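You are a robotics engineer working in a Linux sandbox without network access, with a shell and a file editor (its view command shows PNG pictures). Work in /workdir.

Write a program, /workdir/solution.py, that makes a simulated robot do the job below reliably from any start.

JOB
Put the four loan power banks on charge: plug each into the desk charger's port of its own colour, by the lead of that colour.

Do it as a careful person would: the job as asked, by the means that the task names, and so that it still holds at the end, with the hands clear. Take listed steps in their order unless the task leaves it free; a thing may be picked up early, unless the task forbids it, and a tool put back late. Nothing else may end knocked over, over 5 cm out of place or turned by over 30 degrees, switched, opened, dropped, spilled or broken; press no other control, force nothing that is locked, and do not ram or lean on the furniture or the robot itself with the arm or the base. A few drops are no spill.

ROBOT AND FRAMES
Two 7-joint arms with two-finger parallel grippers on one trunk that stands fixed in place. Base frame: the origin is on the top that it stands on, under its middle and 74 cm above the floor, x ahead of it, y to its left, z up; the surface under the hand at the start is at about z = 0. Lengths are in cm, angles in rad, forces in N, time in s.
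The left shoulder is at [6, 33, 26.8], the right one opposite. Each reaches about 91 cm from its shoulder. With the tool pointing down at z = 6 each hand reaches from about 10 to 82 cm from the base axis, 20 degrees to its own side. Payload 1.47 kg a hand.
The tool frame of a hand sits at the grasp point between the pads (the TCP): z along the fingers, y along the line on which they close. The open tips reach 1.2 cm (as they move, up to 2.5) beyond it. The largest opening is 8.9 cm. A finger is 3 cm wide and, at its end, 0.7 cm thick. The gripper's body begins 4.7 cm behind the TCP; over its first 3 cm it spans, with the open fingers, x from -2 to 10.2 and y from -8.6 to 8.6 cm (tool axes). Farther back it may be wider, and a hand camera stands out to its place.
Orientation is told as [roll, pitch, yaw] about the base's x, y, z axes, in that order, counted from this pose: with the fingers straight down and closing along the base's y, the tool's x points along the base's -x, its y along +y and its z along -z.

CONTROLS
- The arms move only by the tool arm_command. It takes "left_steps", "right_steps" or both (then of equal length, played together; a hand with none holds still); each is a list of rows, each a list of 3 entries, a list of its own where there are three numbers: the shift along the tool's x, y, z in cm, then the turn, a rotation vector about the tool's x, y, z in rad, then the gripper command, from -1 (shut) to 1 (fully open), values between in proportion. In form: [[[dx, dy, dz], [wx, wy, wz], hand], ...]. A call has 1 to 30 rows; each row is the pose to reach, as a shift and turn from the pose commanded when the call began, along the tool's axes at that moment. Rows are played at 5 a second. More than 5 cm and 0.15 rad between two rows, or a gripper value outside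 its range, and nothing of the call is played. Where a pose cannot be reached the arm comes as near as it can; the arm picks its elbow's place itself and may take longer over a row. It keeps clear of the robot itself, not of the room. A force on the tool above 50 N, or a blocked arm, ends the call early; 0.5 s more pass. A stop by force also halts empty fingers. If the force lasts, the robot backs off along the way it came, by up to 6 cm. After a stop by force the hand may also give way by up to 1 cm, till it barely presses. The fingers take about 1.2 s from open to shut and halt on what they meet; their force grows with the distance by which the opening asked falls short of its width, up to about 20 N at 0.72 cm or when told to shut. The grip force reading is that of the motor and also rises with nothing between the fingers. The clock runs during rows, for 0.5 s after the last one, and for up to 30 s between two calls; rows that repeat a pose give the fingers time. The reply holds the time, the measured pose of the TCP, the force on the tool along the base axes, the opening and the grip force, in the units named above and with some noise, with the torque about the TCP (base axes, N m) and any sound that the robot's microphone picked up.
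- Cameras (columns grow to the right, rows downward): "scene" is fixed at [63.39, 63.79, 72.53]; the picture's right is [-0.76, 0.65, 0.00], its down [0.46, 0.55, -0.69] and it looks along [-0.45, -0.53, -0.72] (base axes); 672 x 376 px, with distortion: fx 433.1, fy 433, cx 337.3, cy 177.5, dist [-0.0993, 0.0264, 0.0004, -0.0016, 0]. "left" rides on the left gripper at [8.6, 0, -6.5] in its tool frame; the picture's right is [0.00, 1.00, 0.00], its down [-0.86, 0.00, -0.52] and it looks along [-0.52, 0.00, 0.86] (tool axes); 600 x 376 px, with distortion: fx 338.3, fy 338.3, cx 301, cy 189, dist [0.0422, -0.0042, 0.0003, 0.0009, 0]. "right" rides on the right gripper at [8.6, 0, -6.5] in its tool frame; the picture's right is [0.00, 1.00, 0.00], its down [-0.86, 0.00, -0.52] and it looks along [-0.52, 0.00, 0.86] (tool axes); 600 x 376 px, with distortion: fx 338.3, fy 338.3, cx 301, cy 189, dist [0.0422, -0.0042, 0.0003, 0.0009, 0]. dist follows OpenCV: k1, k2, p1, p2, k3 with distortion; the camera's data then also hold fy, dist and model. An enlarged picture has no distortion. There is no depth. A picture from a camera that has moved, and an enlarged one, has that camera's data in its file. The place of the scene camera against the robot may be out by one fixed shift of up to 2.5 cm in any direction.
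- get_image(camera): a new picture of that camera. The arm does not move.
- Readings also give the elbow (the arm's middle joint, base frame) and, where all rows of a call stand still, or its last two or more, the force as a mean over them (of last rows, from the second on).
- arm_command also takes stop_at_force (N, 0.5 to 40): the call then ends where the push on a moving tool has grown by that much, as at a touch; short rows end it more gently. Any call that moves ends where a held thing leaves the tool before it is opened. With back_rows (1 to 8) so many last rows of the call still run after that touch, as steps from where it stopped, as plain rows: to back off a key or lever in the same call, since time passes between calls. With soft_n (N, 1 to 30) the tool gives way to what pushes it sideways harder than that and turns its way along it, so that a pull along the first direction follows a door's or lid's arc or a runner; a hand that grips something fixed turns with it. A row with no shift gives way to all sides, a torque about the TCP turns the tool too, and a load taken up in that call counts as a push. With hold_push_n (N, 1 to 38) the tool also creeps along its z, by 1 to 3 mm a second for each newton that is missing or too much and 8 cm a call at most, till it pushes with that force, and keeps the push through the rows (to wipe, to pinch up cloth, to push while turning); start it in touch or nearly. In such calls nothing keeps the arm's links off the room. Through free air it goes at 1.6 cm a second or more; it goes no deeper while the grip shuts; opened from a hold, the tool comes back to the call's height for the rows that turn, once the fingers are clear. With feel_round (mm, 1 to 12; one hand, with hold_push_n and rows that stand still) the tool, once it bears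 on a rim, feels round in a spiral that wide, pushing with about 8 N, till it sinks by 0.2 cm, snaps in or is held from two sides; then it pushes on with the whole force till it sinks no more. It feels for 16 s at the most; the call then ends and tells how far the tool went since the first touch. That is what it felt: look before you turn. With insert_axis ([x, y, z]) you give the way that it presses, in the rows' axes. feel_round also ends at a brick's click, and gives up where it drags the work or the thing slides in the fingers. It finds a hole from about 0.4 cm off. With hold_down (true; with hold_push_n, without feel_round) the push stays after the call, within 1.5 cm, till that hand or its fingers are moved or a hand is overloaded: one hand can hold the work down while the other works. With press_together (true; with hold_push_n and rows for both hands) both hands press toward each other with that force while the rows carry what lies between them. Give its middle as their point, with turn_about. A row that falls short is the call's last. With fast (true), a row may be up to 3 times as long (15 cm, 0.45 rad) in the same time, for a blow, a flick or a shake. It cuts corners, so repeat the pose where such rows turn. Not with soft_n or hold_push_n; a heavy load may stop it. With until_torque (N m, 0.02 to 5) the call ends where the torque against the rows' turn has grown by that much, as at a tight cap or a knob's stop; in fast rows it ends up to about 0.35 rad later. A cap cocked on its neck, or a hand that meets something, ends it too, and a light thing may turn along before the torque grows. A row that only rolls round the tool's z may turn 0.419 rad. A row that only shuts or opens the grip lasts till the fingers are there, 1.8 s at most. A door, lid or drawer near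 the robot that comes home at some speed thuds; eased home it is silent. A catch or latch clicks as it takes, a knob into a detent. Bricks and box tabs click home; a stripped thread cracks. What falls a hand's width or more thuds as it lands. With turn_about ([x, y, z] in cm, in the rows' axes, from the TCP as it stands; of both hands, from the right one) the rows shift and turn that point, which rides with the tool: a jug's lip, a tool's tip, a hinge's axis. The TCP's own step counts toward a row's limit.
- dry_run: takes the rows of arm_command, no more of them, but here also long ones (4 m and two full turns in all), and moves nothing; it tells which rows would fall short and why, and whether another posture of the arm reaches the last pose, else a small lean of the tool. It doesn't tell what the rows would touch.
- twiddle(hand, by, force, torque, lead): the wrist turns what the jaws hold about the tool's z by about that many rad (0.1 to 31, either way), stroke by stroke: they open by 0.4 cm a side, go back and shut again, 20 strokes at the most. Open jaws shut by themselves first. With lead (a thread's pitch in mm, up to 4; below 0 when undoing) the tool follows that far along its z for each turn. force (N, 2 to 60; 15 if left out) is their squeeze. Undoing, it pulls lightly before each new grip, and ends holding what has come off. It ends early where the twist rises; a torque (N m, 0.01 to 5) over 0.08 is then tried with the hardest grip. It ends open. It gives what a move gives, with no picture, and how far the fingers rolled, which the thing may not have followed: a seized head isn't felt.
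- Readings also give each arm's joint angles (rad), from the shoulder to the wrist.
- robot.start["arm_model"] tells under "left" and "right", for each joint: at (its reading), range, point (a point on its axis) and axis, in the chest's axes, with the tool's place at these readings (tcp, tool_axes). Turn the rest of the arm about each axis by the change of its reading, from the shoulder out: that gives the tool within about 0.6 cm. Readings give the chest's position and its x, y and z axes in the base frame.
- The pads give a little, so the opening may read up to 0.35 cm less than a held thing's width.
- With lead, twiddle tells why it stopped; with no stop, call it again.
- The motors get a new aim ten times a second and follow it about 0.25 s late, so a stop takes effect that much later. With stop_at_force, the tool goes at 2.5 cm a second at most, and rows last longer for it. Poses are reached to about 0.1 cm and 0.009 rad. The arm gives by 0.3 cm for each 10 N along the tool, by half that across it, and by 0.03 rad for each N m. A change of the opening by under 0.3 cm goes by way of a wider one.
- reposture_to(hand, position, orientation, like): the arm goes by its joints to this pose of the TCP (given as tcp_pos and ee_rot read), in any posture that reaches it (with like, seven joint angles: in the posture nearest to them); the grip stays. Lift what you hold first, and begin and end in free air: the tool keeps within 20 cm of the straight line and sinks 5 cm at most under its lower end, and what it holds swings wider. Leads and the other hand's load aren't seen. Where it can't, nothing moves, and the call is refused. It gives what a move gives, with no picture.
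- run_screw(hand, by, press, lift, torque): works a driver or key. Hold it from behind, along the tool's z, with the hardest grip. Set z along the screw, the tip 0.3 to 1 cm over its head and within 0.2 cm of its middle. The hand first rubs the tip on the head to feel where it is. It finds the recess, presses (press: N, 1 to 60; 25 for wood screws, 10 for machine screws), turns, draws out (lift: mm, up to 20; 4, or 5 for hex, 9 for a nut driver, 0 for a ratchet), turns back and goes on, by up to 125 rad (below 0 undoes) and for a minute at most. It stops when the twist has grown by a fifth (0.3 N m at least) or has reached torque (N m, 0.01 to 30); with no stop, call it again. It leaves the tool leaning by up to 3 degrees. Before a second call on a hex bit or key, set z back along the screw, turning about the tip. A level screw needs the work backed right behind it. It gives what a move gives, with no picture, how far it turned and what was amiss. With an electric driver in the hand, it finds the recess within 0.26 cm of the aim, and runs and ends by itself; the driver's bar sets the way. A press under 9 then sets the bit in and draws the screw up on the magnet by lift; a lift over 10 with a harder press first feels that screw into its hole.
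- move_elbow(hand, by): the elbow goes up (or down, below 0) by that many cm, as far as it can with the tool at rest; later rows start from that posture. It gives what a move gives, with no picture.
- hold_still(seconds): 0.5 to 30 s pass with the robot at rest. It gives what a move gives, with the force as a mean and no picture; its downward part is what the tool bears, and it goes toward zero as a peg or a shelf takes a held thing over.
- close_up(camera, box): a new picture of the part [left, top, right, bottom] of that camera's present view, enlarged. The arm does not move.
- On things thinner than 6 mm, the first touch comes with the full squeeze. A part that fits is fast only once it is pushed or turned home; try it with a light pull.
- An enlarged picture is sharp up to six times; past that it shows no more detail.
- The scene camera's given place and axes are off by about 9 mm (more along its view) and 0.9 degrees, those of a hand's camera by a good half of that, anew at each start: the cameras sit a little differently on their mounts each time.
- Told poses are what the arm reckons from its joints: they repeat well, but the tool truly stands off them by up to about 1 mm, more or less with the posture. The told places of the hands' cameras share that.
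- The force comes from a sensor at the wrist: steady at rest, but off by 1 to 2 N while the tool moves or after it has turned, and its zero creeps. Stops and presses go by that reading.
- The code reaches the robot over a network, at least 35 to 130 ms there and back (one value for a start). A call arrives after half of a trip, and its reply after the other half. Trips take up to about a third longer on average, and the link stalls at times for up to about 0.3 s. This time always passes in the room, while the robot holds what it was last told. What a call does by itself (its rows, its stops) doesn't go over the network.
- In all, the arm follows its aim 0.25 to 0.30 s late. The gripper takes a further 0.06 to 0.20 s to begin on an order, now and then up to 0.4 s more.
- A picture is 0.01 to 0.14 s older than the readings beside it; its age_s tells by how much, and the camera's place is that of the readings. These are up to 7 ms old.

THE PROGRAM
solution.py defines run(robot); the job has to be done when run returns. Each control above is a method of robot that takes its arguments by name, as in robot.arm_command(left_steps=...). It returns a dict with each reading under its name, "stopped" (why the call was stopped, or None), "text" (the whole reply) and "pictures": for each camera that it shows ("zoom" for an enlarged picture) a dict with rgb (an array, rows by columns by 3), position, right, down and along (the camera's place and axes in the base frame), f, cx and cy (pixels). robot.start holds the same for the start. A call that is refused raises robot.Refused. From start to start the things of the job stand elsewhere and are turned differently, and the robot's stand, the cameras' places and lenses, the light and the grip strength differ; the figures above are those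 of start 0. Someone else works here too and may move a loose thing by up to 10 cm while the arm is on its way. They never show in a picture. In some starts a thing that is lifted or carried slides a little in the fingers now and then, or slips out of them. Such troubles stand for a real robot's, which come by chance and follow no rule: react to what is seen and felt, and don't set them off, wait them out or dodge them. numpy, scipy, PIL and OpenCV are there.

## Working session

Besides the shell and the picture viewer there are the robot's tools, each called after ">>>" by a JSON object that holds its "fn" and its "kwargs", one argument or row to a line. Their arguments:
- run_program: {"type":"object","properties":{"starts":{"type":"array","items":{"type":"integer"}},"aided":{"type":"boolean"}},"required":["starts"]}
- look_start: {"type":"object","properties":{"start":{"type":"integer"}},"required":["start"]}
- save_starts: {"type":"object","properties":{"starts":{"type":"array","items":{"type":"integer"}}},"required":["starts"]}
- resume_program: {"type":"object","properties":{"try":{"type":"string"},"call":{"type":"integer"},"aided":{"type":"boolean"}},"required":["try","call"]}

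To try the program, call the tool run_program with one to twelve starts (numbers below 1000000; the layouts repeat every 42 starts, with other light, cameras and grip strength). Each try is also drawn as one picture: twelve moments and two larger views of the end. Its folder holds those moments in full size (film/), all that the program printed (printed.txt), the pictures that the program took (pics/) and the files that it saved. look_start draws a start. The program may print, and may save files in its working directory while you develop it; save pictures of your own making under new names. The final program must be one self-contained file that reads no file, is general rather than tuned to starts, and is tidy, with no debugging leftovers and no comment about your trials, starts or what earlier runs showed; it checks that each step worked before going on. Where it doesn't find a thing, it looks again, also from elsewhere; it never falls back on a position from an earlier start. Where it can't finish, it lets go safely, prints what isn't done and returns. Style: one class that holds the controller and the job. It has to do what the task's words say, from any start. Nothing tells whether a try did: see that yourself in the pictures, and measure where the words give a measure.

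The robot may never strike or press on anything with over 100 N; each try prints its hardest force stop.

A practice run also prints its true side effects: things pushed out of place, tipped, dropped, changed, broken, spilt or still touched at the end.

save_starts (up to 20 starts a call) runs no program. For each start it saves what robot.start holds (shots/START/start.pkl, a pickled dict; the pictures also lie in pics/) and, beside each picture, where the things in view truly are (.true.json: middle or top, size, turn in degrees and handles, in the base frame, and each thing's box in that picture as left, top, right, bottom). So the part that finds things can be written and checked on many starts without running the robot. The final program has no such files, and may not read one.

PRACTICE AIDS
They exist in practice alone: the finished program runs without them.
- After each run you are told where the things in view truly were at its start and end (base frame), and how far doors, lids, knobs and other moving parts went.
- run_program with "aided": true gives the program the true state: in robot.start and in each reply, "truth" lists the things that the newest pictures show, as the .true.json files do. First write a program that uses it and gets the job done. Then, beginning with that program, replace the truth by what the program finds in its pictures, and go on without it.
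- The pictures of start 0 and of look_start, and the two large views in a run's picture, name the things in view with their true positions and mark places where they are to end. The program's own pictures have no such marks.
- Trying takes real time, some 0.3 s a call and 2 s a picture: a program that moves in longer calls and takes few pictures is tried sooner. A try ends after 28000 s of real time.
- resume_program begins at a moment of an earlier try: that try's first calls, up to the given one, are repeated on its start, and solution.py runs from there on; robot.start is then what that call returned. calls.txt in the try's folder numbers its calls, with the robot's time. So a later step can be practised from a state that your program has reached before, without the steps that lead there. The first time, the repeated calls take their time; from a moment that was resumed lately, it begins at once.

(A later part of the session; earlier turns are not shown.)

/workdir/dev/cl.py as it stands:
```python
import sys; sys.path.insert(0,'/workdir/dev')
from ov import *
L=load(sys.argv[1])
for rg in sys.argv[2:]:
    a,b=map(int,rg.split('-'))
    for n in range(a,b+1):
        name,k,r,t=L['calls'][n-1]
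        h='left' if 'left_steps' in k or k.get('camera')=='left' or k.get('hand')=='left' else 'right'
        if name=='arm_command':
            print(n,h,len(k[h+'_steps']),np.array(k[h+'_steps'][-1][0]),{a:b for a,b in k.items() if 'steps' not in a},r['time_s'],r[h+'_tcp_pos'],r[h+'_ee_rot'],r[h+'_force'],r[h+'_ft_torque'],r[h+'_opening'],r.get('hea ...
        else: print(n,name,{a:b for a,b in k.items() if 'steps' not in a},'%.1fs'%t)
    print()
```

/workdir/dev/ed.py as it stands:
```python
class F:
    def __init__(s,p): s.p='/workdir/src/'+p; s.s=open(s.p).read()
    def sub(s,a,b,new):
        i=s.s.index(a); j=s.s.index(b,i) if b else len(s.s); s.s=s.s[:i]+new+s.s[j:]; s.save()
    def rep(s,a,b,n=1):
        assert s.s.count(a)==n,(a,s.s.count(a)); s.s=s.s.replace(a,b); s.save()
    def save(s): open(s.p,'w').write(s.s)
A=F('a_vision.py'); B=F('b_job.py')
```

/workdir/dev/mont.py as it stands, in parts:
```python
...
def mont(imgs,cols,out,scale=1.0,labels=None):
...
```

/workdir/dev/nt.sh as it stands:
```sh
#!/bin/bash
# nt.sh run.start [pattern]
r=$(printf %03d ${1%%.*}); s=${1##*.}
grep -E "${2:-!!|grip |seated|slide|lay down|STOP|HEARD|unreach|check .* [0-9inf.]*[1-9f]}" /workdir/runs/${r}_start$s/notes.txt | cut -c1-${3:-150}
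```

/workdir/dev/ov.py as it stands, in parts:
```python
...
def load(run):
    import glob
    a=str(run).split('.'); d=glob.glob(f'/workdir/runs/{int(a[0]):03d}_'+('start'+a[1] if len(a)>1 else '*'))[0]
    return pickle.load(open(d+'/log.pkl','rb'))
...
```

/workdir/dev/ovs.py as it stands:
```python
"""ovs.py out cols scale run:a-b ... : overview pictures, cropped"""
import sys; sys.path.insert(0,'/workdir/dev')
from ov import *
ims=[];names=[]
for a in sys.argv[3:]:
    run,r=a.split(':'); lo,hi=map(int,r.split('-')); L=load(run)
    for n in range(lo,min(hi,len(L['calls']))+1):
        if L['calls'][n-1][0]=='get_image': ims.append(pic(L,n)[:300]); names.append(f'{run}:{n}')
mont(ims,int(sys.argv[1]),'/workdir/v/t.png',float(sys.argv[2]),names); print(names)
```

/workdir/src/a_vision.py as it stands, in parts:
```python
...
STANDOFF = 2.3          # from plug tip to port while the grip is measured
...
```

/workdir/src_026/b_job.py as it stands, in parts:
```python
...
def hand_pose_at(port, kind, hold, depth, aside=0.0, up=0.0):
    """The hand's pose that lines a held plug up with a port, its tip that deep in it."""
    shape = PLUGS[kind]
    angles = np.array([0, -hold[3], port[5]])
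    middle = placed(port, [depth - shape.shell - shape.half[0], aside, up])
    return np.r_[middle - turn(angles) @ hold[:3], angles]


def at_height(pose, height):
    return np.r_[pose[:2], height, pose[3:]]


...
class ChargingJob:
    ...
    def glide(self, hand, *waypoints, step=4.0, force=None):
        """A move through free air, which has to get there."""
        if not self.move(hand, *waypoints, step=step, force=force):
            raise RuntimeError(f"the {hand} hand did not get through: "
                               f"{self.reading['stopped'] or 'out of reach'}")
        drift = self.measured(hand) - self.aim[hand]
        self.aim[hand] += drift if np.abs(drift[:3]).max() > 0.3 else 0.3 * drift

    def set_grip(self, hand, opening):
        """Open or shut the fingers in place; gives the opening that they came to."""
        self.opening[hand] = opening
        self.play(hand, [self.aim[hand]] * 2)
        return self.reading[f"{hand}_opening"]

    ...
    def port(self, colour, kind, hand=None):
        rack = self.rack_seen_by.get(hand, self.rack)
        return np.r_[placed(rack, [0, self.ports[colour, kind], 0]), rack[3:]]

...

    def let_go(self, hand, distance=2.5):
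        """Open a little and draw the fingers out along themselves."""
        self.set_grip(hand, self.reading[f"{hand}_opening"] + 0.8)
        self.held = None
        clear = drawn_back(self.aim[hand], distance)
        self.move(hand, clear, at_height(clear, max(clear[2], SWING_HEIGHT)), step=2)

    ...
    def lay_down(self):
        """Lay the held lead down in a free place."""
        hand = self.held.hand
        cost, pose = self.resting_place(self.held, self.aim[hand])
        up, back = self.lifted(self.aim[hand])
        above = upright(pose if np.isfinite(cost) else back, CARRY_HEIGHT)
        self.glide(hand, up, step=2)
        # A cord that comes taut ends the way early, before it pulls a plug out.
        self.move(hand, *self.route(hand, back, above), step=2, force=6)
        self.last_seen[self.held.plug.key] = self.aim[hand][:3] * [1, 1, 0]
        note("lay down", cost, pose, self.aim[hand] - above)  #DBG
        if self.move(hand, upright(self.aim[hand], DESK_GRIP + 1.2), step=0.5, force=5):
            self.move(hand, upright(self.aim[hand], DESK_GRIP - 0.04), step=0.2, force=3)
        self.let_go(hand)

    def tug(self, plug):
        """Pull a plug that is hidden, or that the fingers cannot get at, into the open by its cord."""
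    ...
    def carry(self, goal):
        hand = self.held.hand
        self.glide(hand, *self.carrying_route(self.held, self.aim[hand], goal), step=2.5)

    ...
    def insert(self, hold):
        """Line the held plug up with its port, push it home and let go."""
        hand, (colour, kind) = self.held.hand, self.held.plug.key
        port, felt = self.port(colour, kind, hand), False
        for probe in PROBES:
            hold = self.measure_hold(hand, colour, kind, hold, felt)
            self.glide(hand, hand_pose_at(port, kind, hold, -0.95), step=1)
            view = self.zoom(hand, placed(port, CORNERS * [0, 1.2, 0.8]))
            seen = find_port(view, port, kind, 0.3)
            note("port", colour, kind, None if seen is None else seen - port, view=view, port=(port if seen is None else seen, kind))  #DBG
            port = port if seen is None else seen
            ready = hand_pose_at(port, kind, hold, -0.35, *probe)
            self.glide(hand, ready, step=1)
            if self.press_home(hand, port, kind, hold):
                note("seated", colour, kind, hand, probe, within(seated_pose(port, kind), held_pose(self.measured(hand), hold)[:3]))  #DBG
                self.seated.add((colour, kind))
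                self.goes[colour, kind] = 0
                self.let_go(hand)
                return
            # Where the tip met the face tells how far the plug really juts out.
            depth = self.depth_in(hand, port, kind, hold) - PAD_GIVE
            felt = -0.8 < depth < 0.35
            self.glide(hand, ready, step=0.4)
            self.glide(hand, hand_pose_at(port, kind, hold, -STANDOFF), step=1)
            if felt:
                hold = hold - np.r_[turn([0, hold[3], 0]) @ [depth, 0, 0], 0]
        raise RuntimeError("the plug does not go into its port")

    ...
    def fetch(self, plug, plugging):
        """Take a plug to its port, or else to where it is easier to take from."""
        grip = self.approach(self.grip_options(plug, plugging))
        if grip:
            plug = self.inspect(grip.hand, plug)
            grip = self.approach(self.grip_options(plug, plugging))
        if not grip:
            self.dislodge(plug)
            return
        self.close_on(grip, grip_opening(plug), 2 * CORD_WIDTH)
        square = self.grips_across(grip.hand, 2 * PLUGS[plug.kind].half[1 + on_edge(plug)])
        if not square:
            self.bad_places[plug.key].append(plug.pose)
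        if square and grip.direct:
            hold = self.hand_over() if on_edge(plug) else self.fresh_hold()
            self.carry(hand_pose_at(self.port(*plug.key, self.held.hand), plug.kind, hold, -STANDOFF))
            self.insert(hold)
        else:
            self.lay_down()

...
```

View /workdir/v/t.png

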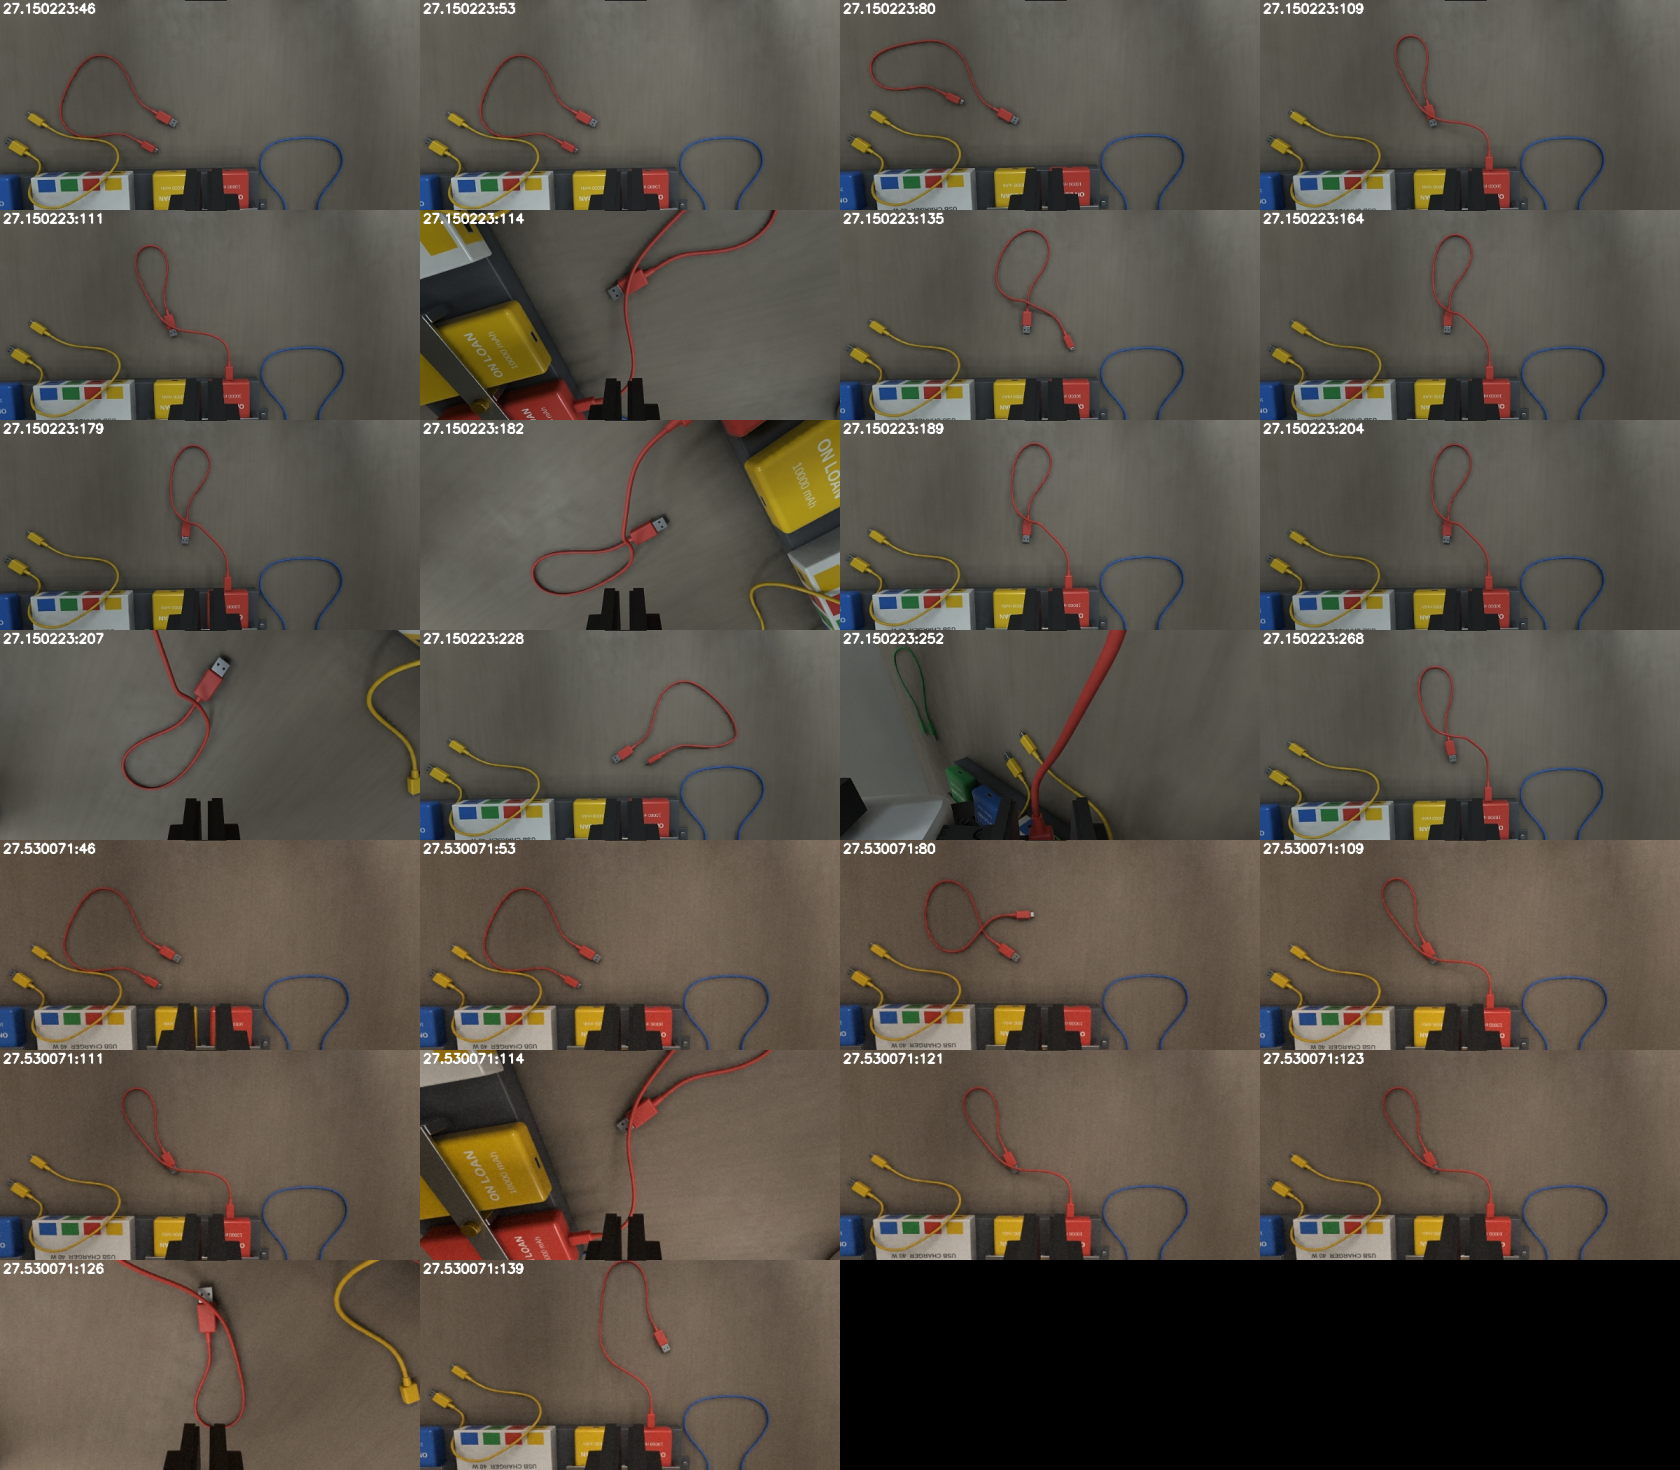

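```bash
cd /workdir && python3 dev/cl.py 27.150223 115-129 | cut -c1-230; python3 dev/cl.py 27.150223 212-222 | cut -c1-230; grep -c "HEARD pop" runs/02[1-7]*/notes.txt | grep -v ":0"
```

```text
115 left 7 [-0.002  0.028 11.64 ] {} 127.4 [34.29, 10.38, 4.37] [0.0, 0.0, 1.286] [-0.1, -0.7, 0.1] [0.13, -0.05, 0.01] 2.11   1.7s
116 left 9 [-0.026 -0.004  1.785] {'stop_at_force': 4} 129.8 [34.35, 10.39, 3.07] [-0.002, 0.0, 1.286] [-0.1, 0.2, 1.3] [-0.01, 0.03, 0.0] 2.15  stopped in row 8 (left hand): the force on the tool changed  2.9s
117 left 2 [ 0.006 -0.    -0.06 ] {} 130.8 [34.35, 10.39, 3.08] [-0.002, 0.0, 1.286] [0.0, 0.3, 0.3] [-0.04, 0.02, 0.0] 2.15   1.0s
118 left 2 [0. 0. 0.] {} 132.5 [34.39, 10.37, 3.23] [-0.003, 0.002, 1.286] [0.0, 0.7, 2.7] [-0.05, 0.01, -0.01] 0.23   3.1s
119 left 2 [0. 0. 0.] {} 134.1 [34.38, 10.35, 3.37] [-0.005, 0.003, 1.286] [0.0, 0.1, 4.5] [-0.05, 0.1, 0.0] 0.26   3.4s
120 left 7 [-0.013 -0.001  0.512] {'stop_at_force': 3} 135.1 [34.37, 10.36, 3.39] [-0.003, 0.005, 1.286] [-0.2, 0.1, 1.3] [-0.03, 0.04, 0.0] 0.26  stopped in row 2 (left hand): the force on the tool changed  2.1s
121 left 2 [ 0.006 -0.    -0.06 ] {} 136.4 [34.31, 10.45, 3.42] [-0.005, 0.005, 1.286] [0.1, -0.2, 0.5] [0.01, 0.0, 0.0] 0.59  stopped in row 2 (left hand): the held thing left the tool;  2.4s
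122 left 2 [0. 0. 0.] {} 137.9 [34.3, 10.44, 3.42] [-0.005, 0.005, 1.286] [-0.1, -0.1, 0.1] [0.02, 0.0, 0.0] 0.23   2.6s
123 left 4 [ 0.027 -0.027 -5.38 ] {} 139.4 [34.33, 10.44, 8.82] [-0.005, 0.005, 1.284] [0.4, 0.5, -0.4] [-0.01, 0.05, -0.01] 0.23   2.4s
124 left 8 [-6.607  9.459 -0.074] {'stop_at_force': 6} 143.7 [29.7, 16.43, 8.83] [-0.002, 0.002, 1.285] [3.4, 0.1, -1.3] [-0.02, -0.01, -0.06] 0.23  stopped in row 6 (left hand): the force on the tool changed  8.4s
125 left 11 [-0.009  0.009  4.98 ] {'stop_at_force': 5} 146.6 [29.55, 16.41, 3.81] [0.002, 0.0, 1.287] [0.4, -0.4, 0.2] [0.05, 0.01, 0.01] 0.23   6.6s
126 left 8 [0.   0.   1.24] {'stop_at_force': 3} 148.8 [29.58, 16.4, 2.6] [0.0, 0.0, 1.285] [1.1, 0.2, 0.5] [-0.01, -0.07, -0.03] 0.23   5.0s
127 left 2 [0. 0. 0.] {} 150.1 [29.54, 16.43, 2.58] [0.0, 0.0, 1.285] [0.0, 0.0, 0.3] [-0.01, 0.0, 0.0] 1.06   2.8s
128 left 9 [  0.25   0.   -13.42] {} 153.1 [29.46, 16.2, 16.02] [-0.002, -0.003, 1.283] [0.1, 0.2, 0.0] [-0.02, 0.01, -0.01] 1.09 pop  5.4s
129 reposture_to {'hand': 'left', 'position': [43.54642205700411, -1.9549005490122924, 29.186415503415454], 'orientation': [0.0, 0.3999999999999999, 0.25], 'like': [0.7496689027515414, -0.3, -0.0, 2.2, -0.0, 1.2, -2.14192375083825

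212 left 2 [0. 0. 0.] {} 251.9 [29.18, 9.74, 2.93] [0.002, 0.002, -2.626] [0.1, -0.2, 0.4] [0.03, -0.01, 0.0] 0.73   2.6s
213 left 5 [-0.01  -0.001  0.319] {'stop_at_force': 3} 253.4 [29.18, 9.74, 2.82] [-0.002, 0.004, -2.627] [-0.4, 0.3, 1.1] [0.01, -0.02, 0.0] 0.26  stopped in row 4 (left hand): the force on the tool changed  2.4s
214 left 2 [ 0.006  0.    -0.06 ] {} 254.4 [29.2, 9.71, 2.87] [-0.002, 0.005, -2.627] [0.2, 0.0, 0.8] [-0.01, 0.01, -0.01] 0.59   1.6s
215 left 2 [0. 0. 0.] {} 255.9 [29.2, 9.72, 2.89] [-0.002, 0.005, -2.627] [-0.1, 0.5, 0.6] [-0.03, 0.01, 0.0] 0.23   2.6s
216 left 4 [ 0.     0.    -5.918] {} 257.4 [29.17, 9.76, 8.83] [-0.002, 0.004, -2.627] [0.0, 0.2, -0.4] [-0.02, 0.0, 0.0] 0.23   3.5s
217 left 12 [  9.174 -15.5     0.029] {'stop_at_force': 6} 265.6 [29.51, 27.72, 8.73] [0.0, 0.0, -2.632] [1.0, -1.4, -0.5] [0.01, 0.05, -0.03] 0.23   16.0s
218 left 11 [0.   0.   4.98] {'stop_at_force': 5} 268.5 [29.55, 27.7, 3.79] [0.0, 0.0, -2.63] [0.0, 0.0, 0.6] [-0.03, -0.03, -0.02] 0.23   5.4s
219 left 8 [0.   0.   1.24] {'stop_at_force': 3} 270.7 [29.58, 27.74, 2.56] [0.0, 0.0, -2.63] [0.2, -0.9, 0.2] [0.06, -0.02, -0.01] 0.23   3.9s
220 left 2 [0. 0. 0.] {} 272.0 [29.57, 27.74, 2.56] [0.0, 0.0, -2.63] [0.1, -0.2, -0.1] [0.01, 0.01, 0.0] 1.06   2.1s
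221 left 9 [  0.25   0.   -13.42] {} 274.4 [29.73, 27.87, 15.99] [0.005, 0.003, -2.623] [0.1, -0.2, -0.4] [0.03, 0.02, 0.0] 0.96 pop  4.1s
222 reposture_to {'hand': 'left', 'position': [43.54642205700411, -1.9549005490122924, 29.186415503415454], 'orientation': [0.0, 0.3999999999999999, 0.25], 'like': [0.7496689027515414, -0.3, -0.0, 2.2, -0.0, 1.2, -2.14192375083825

runs/021_start4/notes.txt:1
runs/022_start61/notes.txt:3
runs/022_start72/notes.txt:1
runs/024_start118/notes.txt:1
runs/027_start150223/notes.txt:2
```

```bash
cd /workdir && for r in 22 23 24 27; do python3 dev/story.py $r | grep -E "TUG|failed|flush" | grep -v 48302 | cut -c1-900; done
```

```text
022_start61 632s: rs | rw | ys | yw | 187:gs R x0.8 r-0.18 z0.2 o1.29 IN | gw | 249:bs L x0.8 o1.29 LAY | bw | 305:bs L x-1.4 lean-0.16 r-0.38 z0.6 o1.29 LAY | 337:bs R x0.8 r-0.20 z0.3 o1.29 IN | 362: <small blue plug: it has come loose> | 369:bs R x0.8 o1.29 <RD pop> | 370: <blue lead: the plug sits badly in the fingers> | 372: <RD pop> | 372:bs R x0.8 LAY | 397: <small green plug: it has come loose> | 404:TUG | 409:bs R x-1.7 o0.2 LAY | 435:TUG | 440:bs R x-2.6 r-0.18 z0.5 o0.0 h0.40 <blue lead: the grip missed: the fingers shut to 0.00 cm> | 464: <P stopped in row 2 (left hand): the force on the tool passed its limit a> | 466:bs L x0.8 o1.19 h0.28 <blue lead: the plug cannot be made out in the fingers> | 467: <RD pop> | 468:bs L x0.8 LAY | 473: <RD thud> | 490: <wide blue plug: it has come loose> | 491: <not done: the small green plug is not in its port> | 491: <not done: the wide bl
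023_start84 520s: rs | rw | ys | 136:slide yw | 145:slide yw | 154:slide yw | yw | gw | gs | 265:bw L x0.8 o1.6 LAY | bw | 319:bs L x-1.4 o1.24 LAY | bs | 375: <small blue plug: it does not sit flush in its port>
24_start118 714s: rs | 104:rw R x2.0 o1.64 LAY | 130:rw L x0.8 o1.64 h0.13 <RD pop> | rw | 145: <small red plug: it does not sit flush in its port> | 184:yw R x0.8 o1.61 <yellow lead: the plug sits badly in the fingers> | 186:yw R x0.8 LAY | yw | ys | 281:gs R x0.8 o1.27 LAY | gw | gs | 363:bw L x0.8 o1.61 LAY | 395:bs L x0.8 r-0.19 z0.4 o1.25 IN | bw | 450:slide rs | 459:slide rs | 468:slide rs | 498:rs L x-1.4 m0.041 o1.27 h0.13 LAY | rs
024_start92 478s: rs | rw | yw | ys | 194:gw R x0.8 o1.6 LAY | gw | gs | 274:bw L x0.8 o1.6 LAY | 306:bs L x0.8 r-0.22 z0.4 o1.24 IN | bw | 347: <wide red plug: it does not sit flush in its port>
7_start1003 481s: ys | yw | rw | 166:rs L x0.8 r1.59 z0.7 o0.8 LAY | 192:rs R x2.1 r1.55 z0.6 o0.8 <P stopped in row 9 (right hand): the held thing left the tool; the comma> | 192: <attempt red failed: the right hand did not get through: stopped in row 9> | 228:rs R x2.1 r1.47 z0.6 o0.8 HAND1.33 IN | gw | gs | 318:bs L x0.8 r-0.20 z0.3 o1.28 IN | bw
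start150223 786s: 73:rs L x2.1 o1.25 LAY | rs | 114:TUG | 121: <P stopped in row 2 (left hand): the held thing left the tool; the comman> | 124:rw L x-2.3 o0.23 h0.80 LAY | 128: <RD pop> | 133: <small red plug: it does not sit flush in its port> | rs | 182:TUG | 185: <attempt red failed: the fingers do not get down far enough> | 207:TUG | 217:rw L x-3.8 o0.23 h0.27 LAY | 221: <RD pop> | 226: <small red plug: it does not sit flush in its port> | 263:rs R x2.1 r1.57 z0.7 o0.79 HAND1.32 IN | rw | ys | yw | 389:gs R x0.8 o1.25 LAY | gw | 446:gs R x0.8 r-0.17 z0.2 o1.25 IN | 472:bw L x0.8 o1.58 LAY | 499:bw L x0.8 o1.58 LAY | bs | bw
start530071 532s: 73:rs L x2.1 o1.27 LAY | rs | 114:TUG | 117: <attempt red failed: the fingers do not get down far enough> | 126:TUG | 132:rw L x-3.0 o0.29 h0.15 LAY | rw | ys | yw | 245:gs R x0.8 o1.27 LAY | gw | 302:gs R x0.8 r-0.16 z0.2 o1.27 IN | 328:bw L x0.8 o1.6 LAY | 360:bs L x0.8 r-0.20 z0.4 o1.27 IN | bw
_start95530 530s: rs | rw | ys | 159:yw L x-1.4 o1.6 LAY | 186:yw L x-1.4 o1.6 LAY | 212:yw L x-1.4 o1.6 LAY | 244:yw R x0.8 o1.6 h0.24 <attempt yellow failed: the plug sits badly in the fingers> | 246:yw R x0.8 LAY | 277:yw R x0.8 r0.21 z0.5 o1.6 IN | gw | 333:gs R x0.8 r-0.20 z0.3 o1.25 IN | 363:bs L x0.8 r-0.19 z0.4 o1.27 IN | bw
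```

```bash
cd /workdir && dev/nt.sh 27.95530 "inspect|room|hover|tug|picked|!!|STOP|HEARD|seated|lay down|hold " 150 | awk '!s[$0]++' | awk -F'[][ ]' '$2>130 && $2<280'; dev/nt.sh 27.1003 "inspect|room|hover|tug|picked|!!|STOP|HEARD|seated|lay down" 150 | awk '!s[$0]++' | awk -F'[][ ]' '$2>135 && $2<230'; python3 dev/cl.py 27.1003 190-194 | cut -c1-200; python3 dev/ovs.py 4 0.7 27.95530:100-280 27.1003:100-230
```

```text
[134 148s] seated yellow small right (0, 0.07) [ 0.098  0.007 -0.022]
[140 156s] room [(1, 0, 1), (1, 0, 1), (1, 0, 0), (1, 0, 2)]
[142 164s] hover yellow wide left [27.311  3.032  2.65   0.     0.     3.748] -1.45 False 0.0
[151 169s] inspect yellow wide [28.602  3.871  0.458 -0.008 -0.003 -2.539] 0.016
[151 169s] room [(1, 0, 2), (1, 0, 2), (1, 0, 0), (1, 0, 2)]
[153 172s] hover yellow wide left [27.407  3.049  2.658  0.     0.     3.744] -1.45 False 0.0
[157 178s] picked left [-0.027 -0.069  0.032  0.002  0.003 -0.004] 1.6
[159 183s] lay down 1.273 [22.3    3.049  0.45   0.     0.     3.744] [0. 0. 0. 0. 0. 0.]
[167 199s] room [(1, 0, 1), (1, 0, 1), (1, 0, 0), (1, 0, 2)]
[168 204s] hover yellow wide right [24.499  4.457  2.65   0.     0.    -2.654] 0.75 True 0.0
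[177 208s] inspect yellow wide [23.838  4.189  0.325 -0.059  0.003 -2.658] 0.017
[177 208s] room [(1, 0, 2), (1, 0, 2), (1, 0, 0), (1, 0, 2)]
[180 220s] hover yellow wide left [22.554  3.515  2.62   0.     0.     3.625] -1.45 False 0.0
[184 226s] picked left [-0.024 -0.005  0.     0.002 -0.005 -0.   ] 1.6
[186 231s] lay down 1.407 [22.3    9.515  0.45   0.     0.     3.625] [0. 0. 0. 0. 0. 0.]
[194 247s] room [(1, 0, 2), (1, 0, 2), (1, 0, 0), (1, 0, 2)]
[195 252s] hover yellow wide left [22.81  10.05   2.65   0.     0.     3.145] -1.45 False 0.0
[204 257s] inspect yellow wide [24.234  9.977  0.405  0.056  0.005 -3.138] 0.015
[204 257s] room [(1, 0, 2), (1, 0, 2), (1, 0, 0), (1, 0, 2)]
[206 260s] hover yellow wide left [22.784  9.971  2.62   0.     0.     3.146] -1.45 False 0.0
[210 266s] picked left [ 0.016  0.079 -0.01  -0.002  0.002  0.003] 1.6
[212 270s] lay down 1.366 [17.5    9.971  0.45   0.     0.     3.146] [0. 0. 0. 0. 0. 0.]
[220 286s] room [(1, 0, 2), (1, 0, 2), (1, 0, 0), (1, 0, 2)]
[222 293s] hover yellow wide right [19.975 10.092  2.65   0.     0.    -3.11 ] 0.75 True 0.0
[231 297s] inspect yellow wide [19.103 10.054  0.355 -0.029 -0.003 -3.117] 0.022
[231 297s] room [(1, 0, 1), (1, 0, 1), (1, 0, 0), (1, 0, 2)]
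[233 300s] hover yellow wide right [19.853 10.072  2.62   0.     0.    -3.117] 0.75 True 0.0
[242 312s] picked right [ 0.017  0.098  0.24   0.001  0.005 -0.006] 1.6
[244 318s] hold yellow wide [ 0.549  0.023 -2.734 -0.04 ] [-0.232  0.023 -0.233 -0.037]
[244 318s] !! attempt yellow failed: the plug sits badly in the fingers
[246 325s] lay down 1.281 [29.5    1.084  0.45   0.     0.    -0.001] [ 0.  0.  0.  0.  0. -0.]
[254 337s] room [(1, 0, 1), (1, 0, 1), (1, 0, 0), (1, 0, 2)]
[255 340s] hover yellow wide right [28.288  3.981  2.65   0.     0.    -1.321] 0.75 True 0.0
[264 345s] inspect yellow wide [28.588  3.097  0.517  0.209 -0.002 -1.304] 0.015
[264 345s] room [(1, 0, 1), (1, 0, 1), (1, 0, 0), (1, 0, 2)]
[266 347s] hover yellow wide right [28.39   3.82   2.717  0.     0.    -1.304] 0.75 True 0.0
[270 354s] picked right [ 0.11   0.06   0.113  0.007 -0.002  0.005] 1.6
[272 357s] hold yellow wide [ 0.625 -0.003 -2.466  0.023] [-0.148 -0.003 -0.153  0.025]
[277 367s] seated yellow wide right (0, 0.07) [ 0.178  0.003 -0.13 ]
[142 172s] seated red wide left (0, 0.07) [ 0.042  0.001 -0.021]
[148 178s] room [(1, 0, 0), (1, 0, 0), (1, 0, 0), (1, 0, 0)]
[149 181s] hover red small left [34.732 27.959  2.62   0.     0.     0.966] 0.85 False 0.0
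[158 187s] inspect red small [35.253 28.706  0.682  1.589 -0.063  0.977] 0.018
[158 187s] room [(1, 0, 0), (1, 0, 0), (1, 0, 0), (1, 0, 0)]
[160 190s] hover red small left [34.777 28.002  2.62   0.     0.     0.977] 0.85 False 0.0
[164 196s] picked left [ 0.023  0.008 -0.05  -0.002  0.003 -0.003] 0.8
[166 202s] lay down 2.225 [27.1   28.002  0.4    0.     0.     0.977] [ 0.  0.  0.  0.  0. -0.]
[174 215s] room [(1, 0, 0), (1, 0, 0), (1, 0, 0), (1, 0, 0)]
[176 221s] hover red small right [27.569 30.55   2.62  -0.     0.    -1.723] 2.1 True 0.0
[185 226s] inspect red small [27.21  28.411  0.624  1.548 -0.063  1.413] 0.018
[185 226s] room [(1, 0, 0), (1, 0, 0), (1, 0, 0), (1, 0, 0)]
[187 229s] hover red small right [27.541 30.485  2.62   0.     0.    -1.729] 2.1 True 0.0
[191 235s] picked right [ 0.009 -0.025  0.01   0.004 -0.002 -0.004] 0.8
[192 238s] STOP stopped in row 9 (right hand): the held thing left the tool; the commanded pose is now the measured one
[192 238s] !! attempt red failed: the right hand did not get through: stopped in row 9 (right hand): the held thing left the tool; the commanded pose 
[198 247s] room [(1, 0, 0), (1, 0, 0), (1, 0, 0), (1, 0, 0)]
[200 253s] hover red small right [26.71  29.878  2.62  -0.     0.    -1.476] 2.1 True 0.0
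[206 257s] inspect red small [26.852 27.746  0.579  1.47  -0.085  1.676] 0.013
[206 257s] room [(1, 0, 0), (1, 0, 0), (1, 0, 0), (1, 0, 0)]
[208 259s] hover red small right [26.63  29.834  2.62   0.     0.    -1.465] 2.1 True 0.0
[212 266s] picked right [ 0.02  -0.004 -0.02   0.     0.002 -0.001] 0.8
[228 303s] seated red small left (0, 0.07) [ 0.183 -0.011 -0.09 ]
190 right 9 [ 0.036 -0.004  1.803] {'stop_at_force': 4} 233.7 [27.55, 30.46, 2.62] [0.004, -0.002, -1.733] [-0.1, 0.1, 0.0] [-0.01, -0.02, 0.0] 1.89   1.9s
191 right 2 [0. 0. 0.] {} 235.4 [27.55, 30.46, 2.63] [0.004, -0.002, -1.733] [0.0, 0.1, 0.0] [-0.01, 0.0, 0.0] 0.8   1.9s
192 right 27 [-30.667  10.439 -10.289] {} 237.8 [26.31, 21.16, 8.83] [0.0, 0.004, -2.033] [0.0, 0.0, -0.2] [-0.01, -0.01, 0.0] 0.0  stopped in row 9 (right hand): the held thing left the tool; 5.0s
193 right 2 [0. 0. 0.] {} 239.3 [26.33, 21.17, 8.83] [0.0, 0.004, -2.033] [-0.1, -0.2, -0.2] [0.03, -0.01, 0.0] 0.8   2.9s
194 right 6 [ 0.269 -0.    -7.169] {} 241.2 [26.45, 21.43, 16.01] [0.0, 0.004, -2.033] [0.1, 0.0, -0.2] [0.0, 0.02, 0.0] 0.8   3.5s

['27.95530:110', '27.95530:139', '27.95530:166', '27.95530:193', '27.95530:219', '27.95530:253', '27.1003:117', '27.1003:147', '27.1003:173', '27.1003:197', '27.1003:217']
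```

View /workdir/v/t.png

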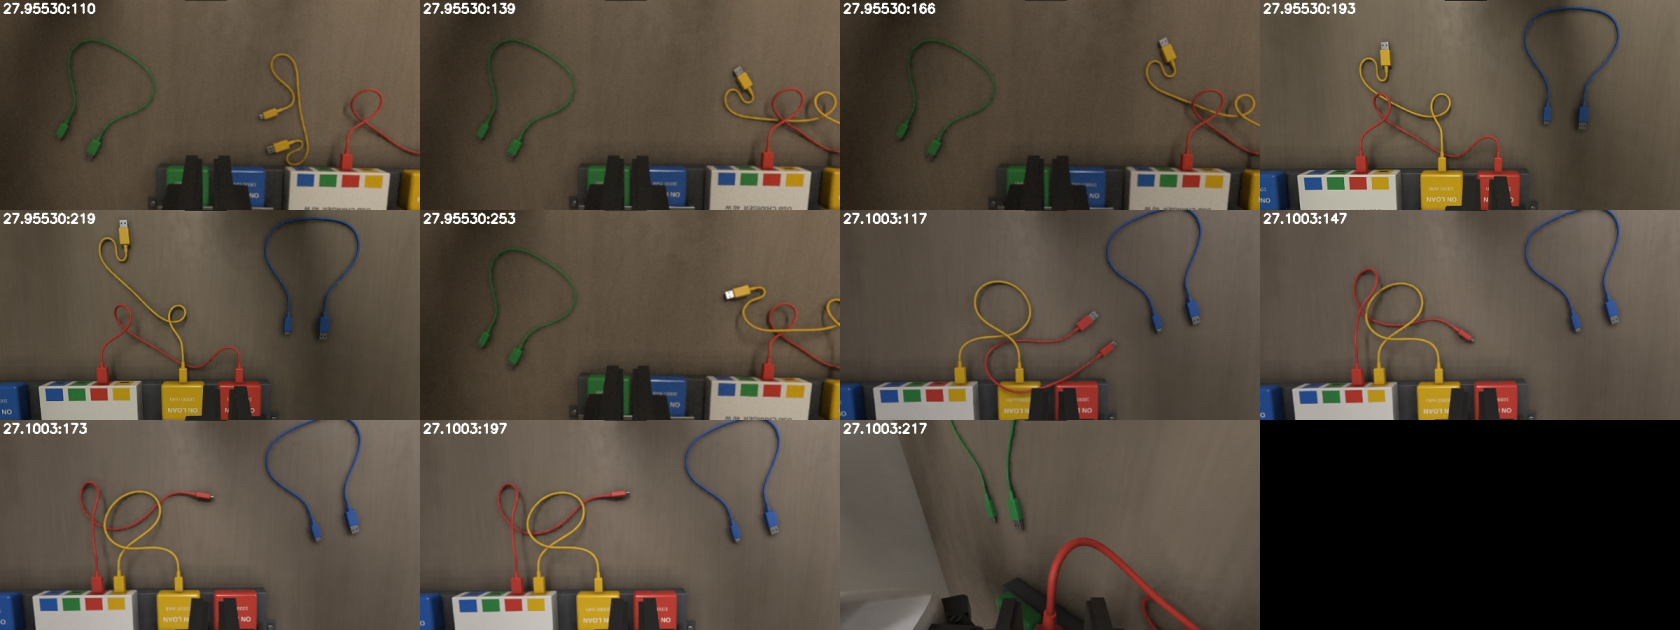

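```bash
cd /workdir && cat > /tmp/e.py <<'EOF'
from ed import *
B.rep('''    def let_go(self, hand, distance=2.5):
        """Open a little and draw the fingers out along themselves."""
        self.set_grip(hand, self.reading[f"{hand}_opening"] + 0.8)
''','''    def let_go(self, hand, distance=2.5, play=0.8):
        """Open by some play and draw the fingers out along themselves."""
        self.set_grip(hand, self.reading[f"{hand}_opening"] + play)
''')
B.rep('''step=0.2, force=3)
        self.let_go(hand)
''','''step=0.2, force=3)
        # A bent cord would stay wedged between fingers that open only a little.
        self.let_go(hand, play=3.2 if self.held.slack else 0.8)
''')
B.rep('''def at_height(pose, height):''','''def standoff_pose(port, kind, hold):
    """The hand's pose before a port in which its camera sees the held plug apart from the rack."""
    return hand_pose_at(port, kind, hold, -STANDOFF - 6 * np.clip(hold[3], 0, 0.35))


def at_height(pose, height):''')
B.rep('self.glide(hand, hand_pose_at(port, kind, hold, -STANDOFF), step=1)','self.glide(hand, standoff_pose(port, kind, hold), step=1)')
B.rep('self.carry(hand_pose_at(self.port(*plug.key, self.held.hand), plug.kind, hold, -STANDOFF))','self.carry(standoff_pose(self.port(*plug.key, self.held.hand), plug.kind, hold))')
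EOF
PYTHONPATH=dev python3 /tmp/e.py; ls shots | wc -l; python3 - <<'EOF'
import pickle,numpy as np,cv2,sys
sys.path.insert(0,'/workdir/dev'); from mont import mont
ims=[];nm=[]
for s in range(700000,700010):
    S=pickle.load(open(f'/workdir/shots/{s}/start.pkl','rb'))
    for h in('left','right'):
        p=S['pictures'][h]; ims.append(np.ascontiguousarray(p['rgb'][...,::-1])); nm.append(f'{s}{h[0]}')
mont(ims,5,'/workdir/v/t.png',0.5,nm)
EOF
```

```text
62
```

View /workdir/v/t.png

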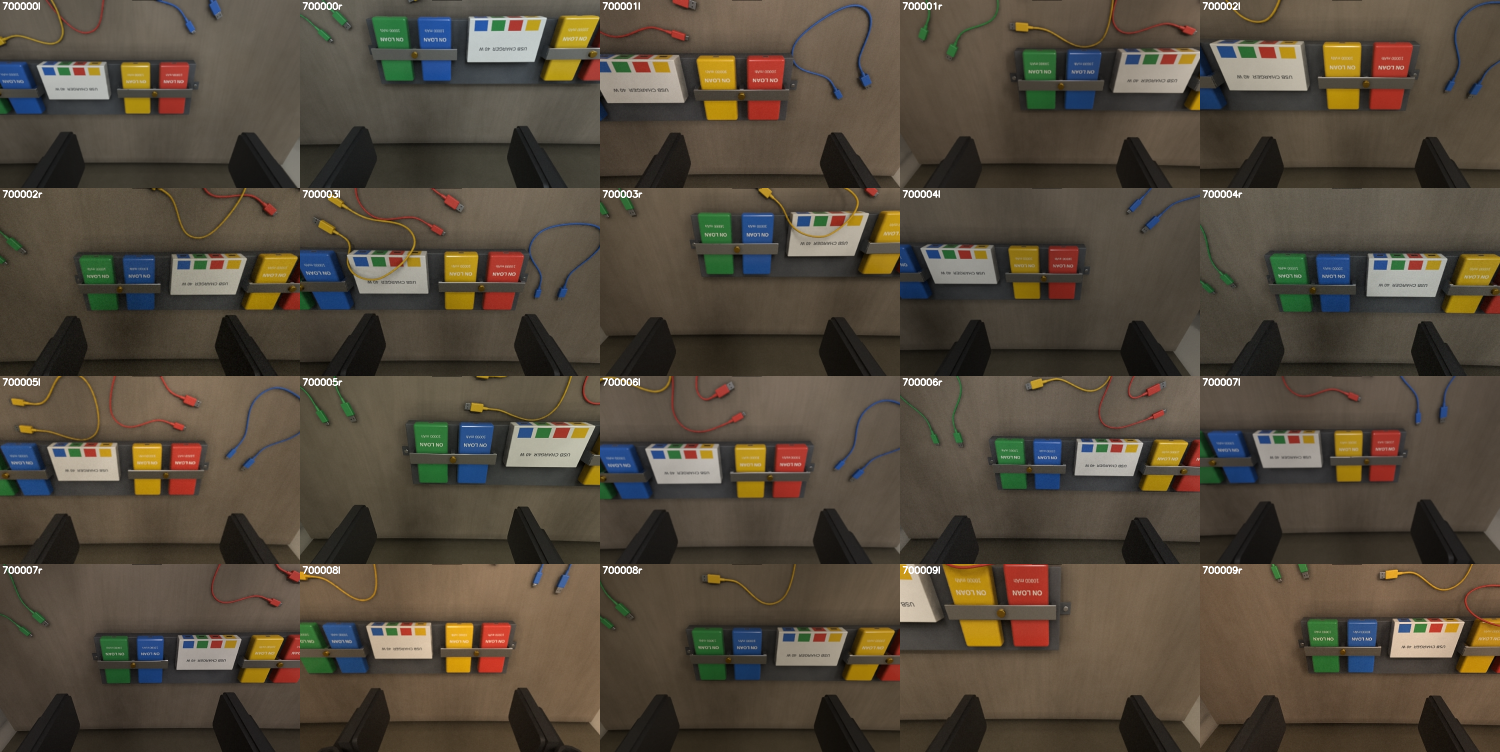

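>>> {"fn": "save_starts", "kwargs": {
  "starts": [300,301,302,303,304,305,306,307,308,309,310,311,312,313,314,315,316,317,318,319]
}}

```text
shots/300: start.pkl, pics/000_scene.true.json, pics/000_right.true.json, pics/000_left.true.json
shots/301: start.pkl, pics/000_scene.true.json, pics/000_right.true.json, pics/000_left.true.json
shots/302: start.pkl, pics/000_scene.true.json, pics/000_right.true.json, pics/000_left.true.json
shots/303: start.pkl, pics/000_scene.true.json, pics/000_right.true.json, pics/000_left.true.json
shots/304: start.pkl, pics/000_scene.true.json, pics/000_right.true.json, pics/000_left.true.json
shots/305: start.pkl, pics/000_scene.true.json, pics/000_right.true.json, pics/000_left.true.json
shots/306: start.pkl, pics/000_scene.true.json, pics/000_right.true.json, pics/000_left.true.json
shots/307: start.pkl, pics/000_scene.true.json, pics/000_right.true.json, pics/000_left.true.json
shots/308: start.pkl, pics/000_scene.true.json, pics/000_right.true.json, pics/000_left.true.json
shots/309: start.pkl, pics/000_scene.true.json, pics/000_right.true.json, pics/000_left.true.json
shots/310: start.pkl, pics/000_scene.true.json, pics/000_right.true.json, pics/000_left.true.json
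shots/311: start.pkl, pics/000_scene.true.json, pics/000_right.true.json, pics/000_left.true.json
shots/312: start.pkl, pics/000_scene.true.json, pics/000_right.true.json, pics/000_left.true.json
shots/313: start.pkl, pics/000_scene.true.json, pics/000_right.true.json, pics/000_left.true.json
shots/314: start.pkl, pics/000_scene.true.json, pics/000_right.true.json, pics/000_left.true.json
shots/315: start.pkl, pics/000_scene.true.json, pics/000_right.true.json, pics/000_left.true.json
shots/316: start.pkl, pics/000_scene.true.json, pics/000_right.true.json, pics/000_left.true.json
shots/317: start.pkl, pics/000_scene.true.json, pics/000_right.true.json, pics/000_left.true.json
shots/318: start.pkl, pics/000_scene.true.json, pics/000_right.true.json, pics/000_left.true.json
shots/319: start.pkl, pics/000_scene.true.json, pics/000_right.true.json, pics/000_left.true.json
```

>>> {"fn": "save_starts", "kwargs": {
  "starts": [320,321,322,323,324,325,326,327,328,329,330,331,332,333,334,335,336,337,338,339]
}}

```text
shots/320: start.pkl, pics/000_scene.true.json, pics/000_right.true.json, pics/000_left.true.json
shots/321: start.pkl, pics/000_scene.true.json, pics/000_right.true.json, pics/000_left.true.json
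shots/322: start.pkl, pics/000_scene.true.json, pics/000_right.true.json, pics/000_left.true.json
shots/323: start.pkl, pics/000_scene.true.json, pics/000_right.true.json, pics/000_left.true.json
shots/324: start.pkl, pics/000_scene.true.json, pics/000_right.true.json, pics/000_left.true.json
shots/325: start.pkl, pics/000_scene.true.json, pics/000_right.true.json, pics/000_left.true.json
shots/326: start.pkl, pics/000_scene.true.json, pics/000_right.true.json, pics/000_left.true.json
shots/327: start.pkl, pics/000_scene.true.json, pics/000_right.true.json, pics/000_left.true.json
shots/328: start.pkl, pics/000_scene.true.json, pics/000_right.true.json, pics/000_left.true.json
shots/329: start.pkl, pics/000_scene.true.json, pics/000_right.true.json, pics/000_left.true.json
shots/330: start.pkl, pics/000_scene.true.json, pics/000_right.true.json, pics/000_left.true.json
shots/331: start.pkl, pics/000_scene.true.json, pics/000_right.true.json, pics/000_left.true.json
shots/332: start.pkl, pics/000_scene.true.json, pics/000_right.true.json, pics/000_left.true.json
shots/333: start.pkl, pics/000_scene.true.json, pics/000_right.true.json, pics/000_left.true.json
shots/334: start.pkl, pics/000_scene.true.json, pics/000_right.true.json, pics/000_left.true.json
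shots/335: start.pkl, pics/000_scene.true.json, pics/000_right.true.json, pics/000_left.true.json
shots/336: start.pkl, pics/000_scene.true.json, pics/000_right.true.json, pics/000_left.true.json
shots/337: start.pkl, pics/000_scene.true.json, pics/000_right.true.json, pics/000_left.true.json
shots/338: start.pkl, pics/000_scene.true.json, pics/000_right.true.json, pics/000_left.true.json
shots/339: start.pkl, pics/000_scene.true.json, pics/000_right.true.json, pics/000_left.true.json
```

>>> {"fn": "save_starts", "kwargs": {
  "starts": [340,341,342,343,344,345,346,347,348,349,350,351,352,353,354,355,356,357,358,359]
}}

```text
shots/340: start.pkl, pics/000_scene.true.json, pics/000_right.true.json, pics/000_left.true.json
shots/341: start.pkl, pics/000_scene.true.json, pics/000_right.true.json, pics/000_left.true.json
shots/342: start.pkl, pics/000_scene.true.json, pics/000_right.true.json, pics/000_left.true.json
shots/343: start.pkl, pics/000_scene.true.json, pics/000_right.true.json, pics/000_left.true.json
shots/344: start.pkl, pics/000_scene.true.json, pics/000_right.true.json, pics/000_left.true.json
shots/345: start.pkl, pics/000_scene.true.json, pics/000_right.true.json, pics/000_left.true.json
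shots/346: start.pkl, pics/000_scene.true.json, pics/000_right.true.json, pics/000_left.true.json
shots/347: start.pkl, pics/000_scene.true.json, pics/000_right.true.json, pics/000_left.true.json
shots/348: start.pkl, pics/000_scene.true.json, pics/000_right.true.json, pics/000_left.true.json
shots/349: start.pkl, pics/000_scene.true.json, pics/000_right.true.json, pics/000_left.true.json
shots/350: start.pkl, pics/000_scene.true.json, pics/000_right.true.json, pics/000_left.true.json
shots/351: start.pkl, pics/000_scene.true.json, pics/000_right.true.json, pics/000_left.true.json
shots/352: start.pkl, pics/000_scene.true.json, pics/000_right.true.json, pics/000_left.true.json
shots/353: start.pkl, pics/000_scene.true.json, pics/000_right.true.json, pics/000_left.true.json
shots/354: start.pkl, pics/000_scene.true.json, pics/000_right.true.json, pics/000_left.true.json
shots/355: start.pkl, pics/000_scene.true.json, pics/000_right.true.json, pics/000_left.true.json
shots/356: start.pkl, pics/000_scene.true.json, pics/000_right.true.json, pics/000_left.true.json
shots/357: start.pkl, pics/000_scene.true.json, pics/000_right.true.json, pics/000_left.true.json
shots/358: start.pkl, pics/000_scene.true.json, pics/000_right.true.json, pics/000_left.true.json
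shots/359: start.pkl, pics/000_scene.true.json, pics/000_right.true.json, pics/000_left.true.json
```

>>> {"fn": "save_starts", "kwargs": {
  "starts": [360,361,362,363,364,365,366,367,368,369,370,371,372,373,374,375,376,377,378,379]
}}

```text
shots/360: start.pkl, pics/000_scene.true.json, pics/000_right.true.json, pics/000_left.true.json
shots/361: start.pkl, pics/000_scene.true.json, pics/000_right.true.json, pics/000_left.true.json
shots/362: start.pkl, pics/000_scene.true.json, pics/000_right.true.json, pics/000_left.true.json
shots/363: start.pkl, pics/000_scene.true.json, pics/000_right.true.json, pics/000_left.true.json
shots/364: start.pkl, pics/000_scene.true.json, pics/000_right.true.json, pics/000_left.true.json
shots/365: start.pkl, pics/000_scene.true.json, pics/000_right.true.json, pics/000_left.true.json
shots/366: start.pkl, pics/000_scene.true.json, pics/000_right.true.json, pics/000_left.true.json
shots/367: start.pkl, pics/000_scene.true.json, pics/000_right.true.json, pics/000_left.true.json
shots/368: start.pkl, pics/000_scene.true.json, pics/000_right.true.json, pics/000_left.true.json
shots/369: start.pkl, pics/000_scene.true.json, pics/000_right.true.json, pics/000_left.true.json
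shots/370: start.pkl, pics/000_scene.true.json, pics/000_right.true.json, pics/000_left.true.json
shots/371: start.pkl, pics/000_scene.true.json, pics/000_right.true.json, pics/000_left.true.json
shots/372: start.pkl, pics/000_scene.true.json, pics/000_right.true.json, pics/000_left.true.json
shots/373: start.pkl, pics/000_scene.true.json, pics/000_right.true.json, pics/000_left.true.json
shots/374: start.pkl, pics/000_scene.true.json, pics/000_right.true.json, pics/000_left.true.json
shots/375: start.pkl, pics/000_scene.true.json, pics/000_right.true.json, pics/000_left.true.json
shots/376: start.pkl, pics/000_scene.true.json, pics/000_right.true.json, pics/000_left.true.json
shots/377: start.pkl, pics/000_scene.true.json, pics/000_right.true.json, pics/000_left.true.json
shots/378: start.pkl, pics/000_scene.true.json, pics/000_right.true.json, pics/000_left.true.json
shots/379: start.pkl, pics/000_scene.true.json, pics/000_right.true.json, pics/000_left.true.json
```

>>> {"fn": "save_starts", "kwargs": {
  "starts": [380,381,382,383,384,385,386,387,388,389,390,391,392,393,394,395,396,397,398,399]
}}

```text
shots/380: start.pkl, pics/000_scene.true.json, pics/000_right.true.json, pics/000_left.true.json
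shots/381: start.pkl, pics/000_scene.true.json, pics/000_right.true.json, pics/000_left.true.json
shots/382: start.pkl, pics/000_scene.true.json, pics/000_right.true.json, pics/000_left.true.json
shots/383: start.pkl, pics/000_scene.true.json, pics/000_right.true.json, pics/000_left.true.json
shots/384: start.pkl, pics/000_scene.true.json, pics/000_right.true.json, pics/000_left.true.json
shots/385: start.pkl, pics/000_scene.true.json, pics/000_right.true.json, pics/000_left.true.json
shots/386: start.pkl, pics/000_scene.true.json, pics/000_right.true.json, pics/000_left.true.json
shots/387: start.pkl, pics/000_scene.true.json, pics/000_right.true.json, pics/000_left.true.json
shots/388: start.pkl, pics/000_scene.true.json, pics/000_right.true.json, pics/000_left.true.json
shots/389: start.pkl, pics/000_scene.true.json, pics/000_right.true.json, pics/000_left.true.json
shots/390: start.pkl, pics/000_scene.true.json, pics/000_right.true.json, pics/000_left.true.json
shots/391: start.pkl, pics/000_scene.true.json, pics/000_right.true.json, pics/000_left.true.json
shots/392: start.pkl, pics/000_scene.true.json, pics/000_right.true.json, pics/000_left.true.json
shots/393: start.pkl, pics/000_scene.true.json, pics/000_right.true.json, pics/000_left.true.json
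shots/394: start.pkl, pics/000_scene.true.json, pics/000_right.true.json, pics/000_left.true.json
shots/395: start.pkl, pics/000_scene.true.json, pics/000_right.true.json, pics/000_left.true.json
shots/396: start.pkl, pics/000_scene.true.json, pics/000_right.true.json, pics/000_left.true.json
shots/397: start.pkl, pics/000_scene.true.json, pics/000_right.true.json, pics/000_left.true.json
shots/398: start.pkl, pics/000_scene.true.json, pics/000_right.true.json, pics/000_left.true.json
shots/399: start.pkl, pics/000_scene.true.json, pics/000_right.true.json, pics/000_left.true.json
```

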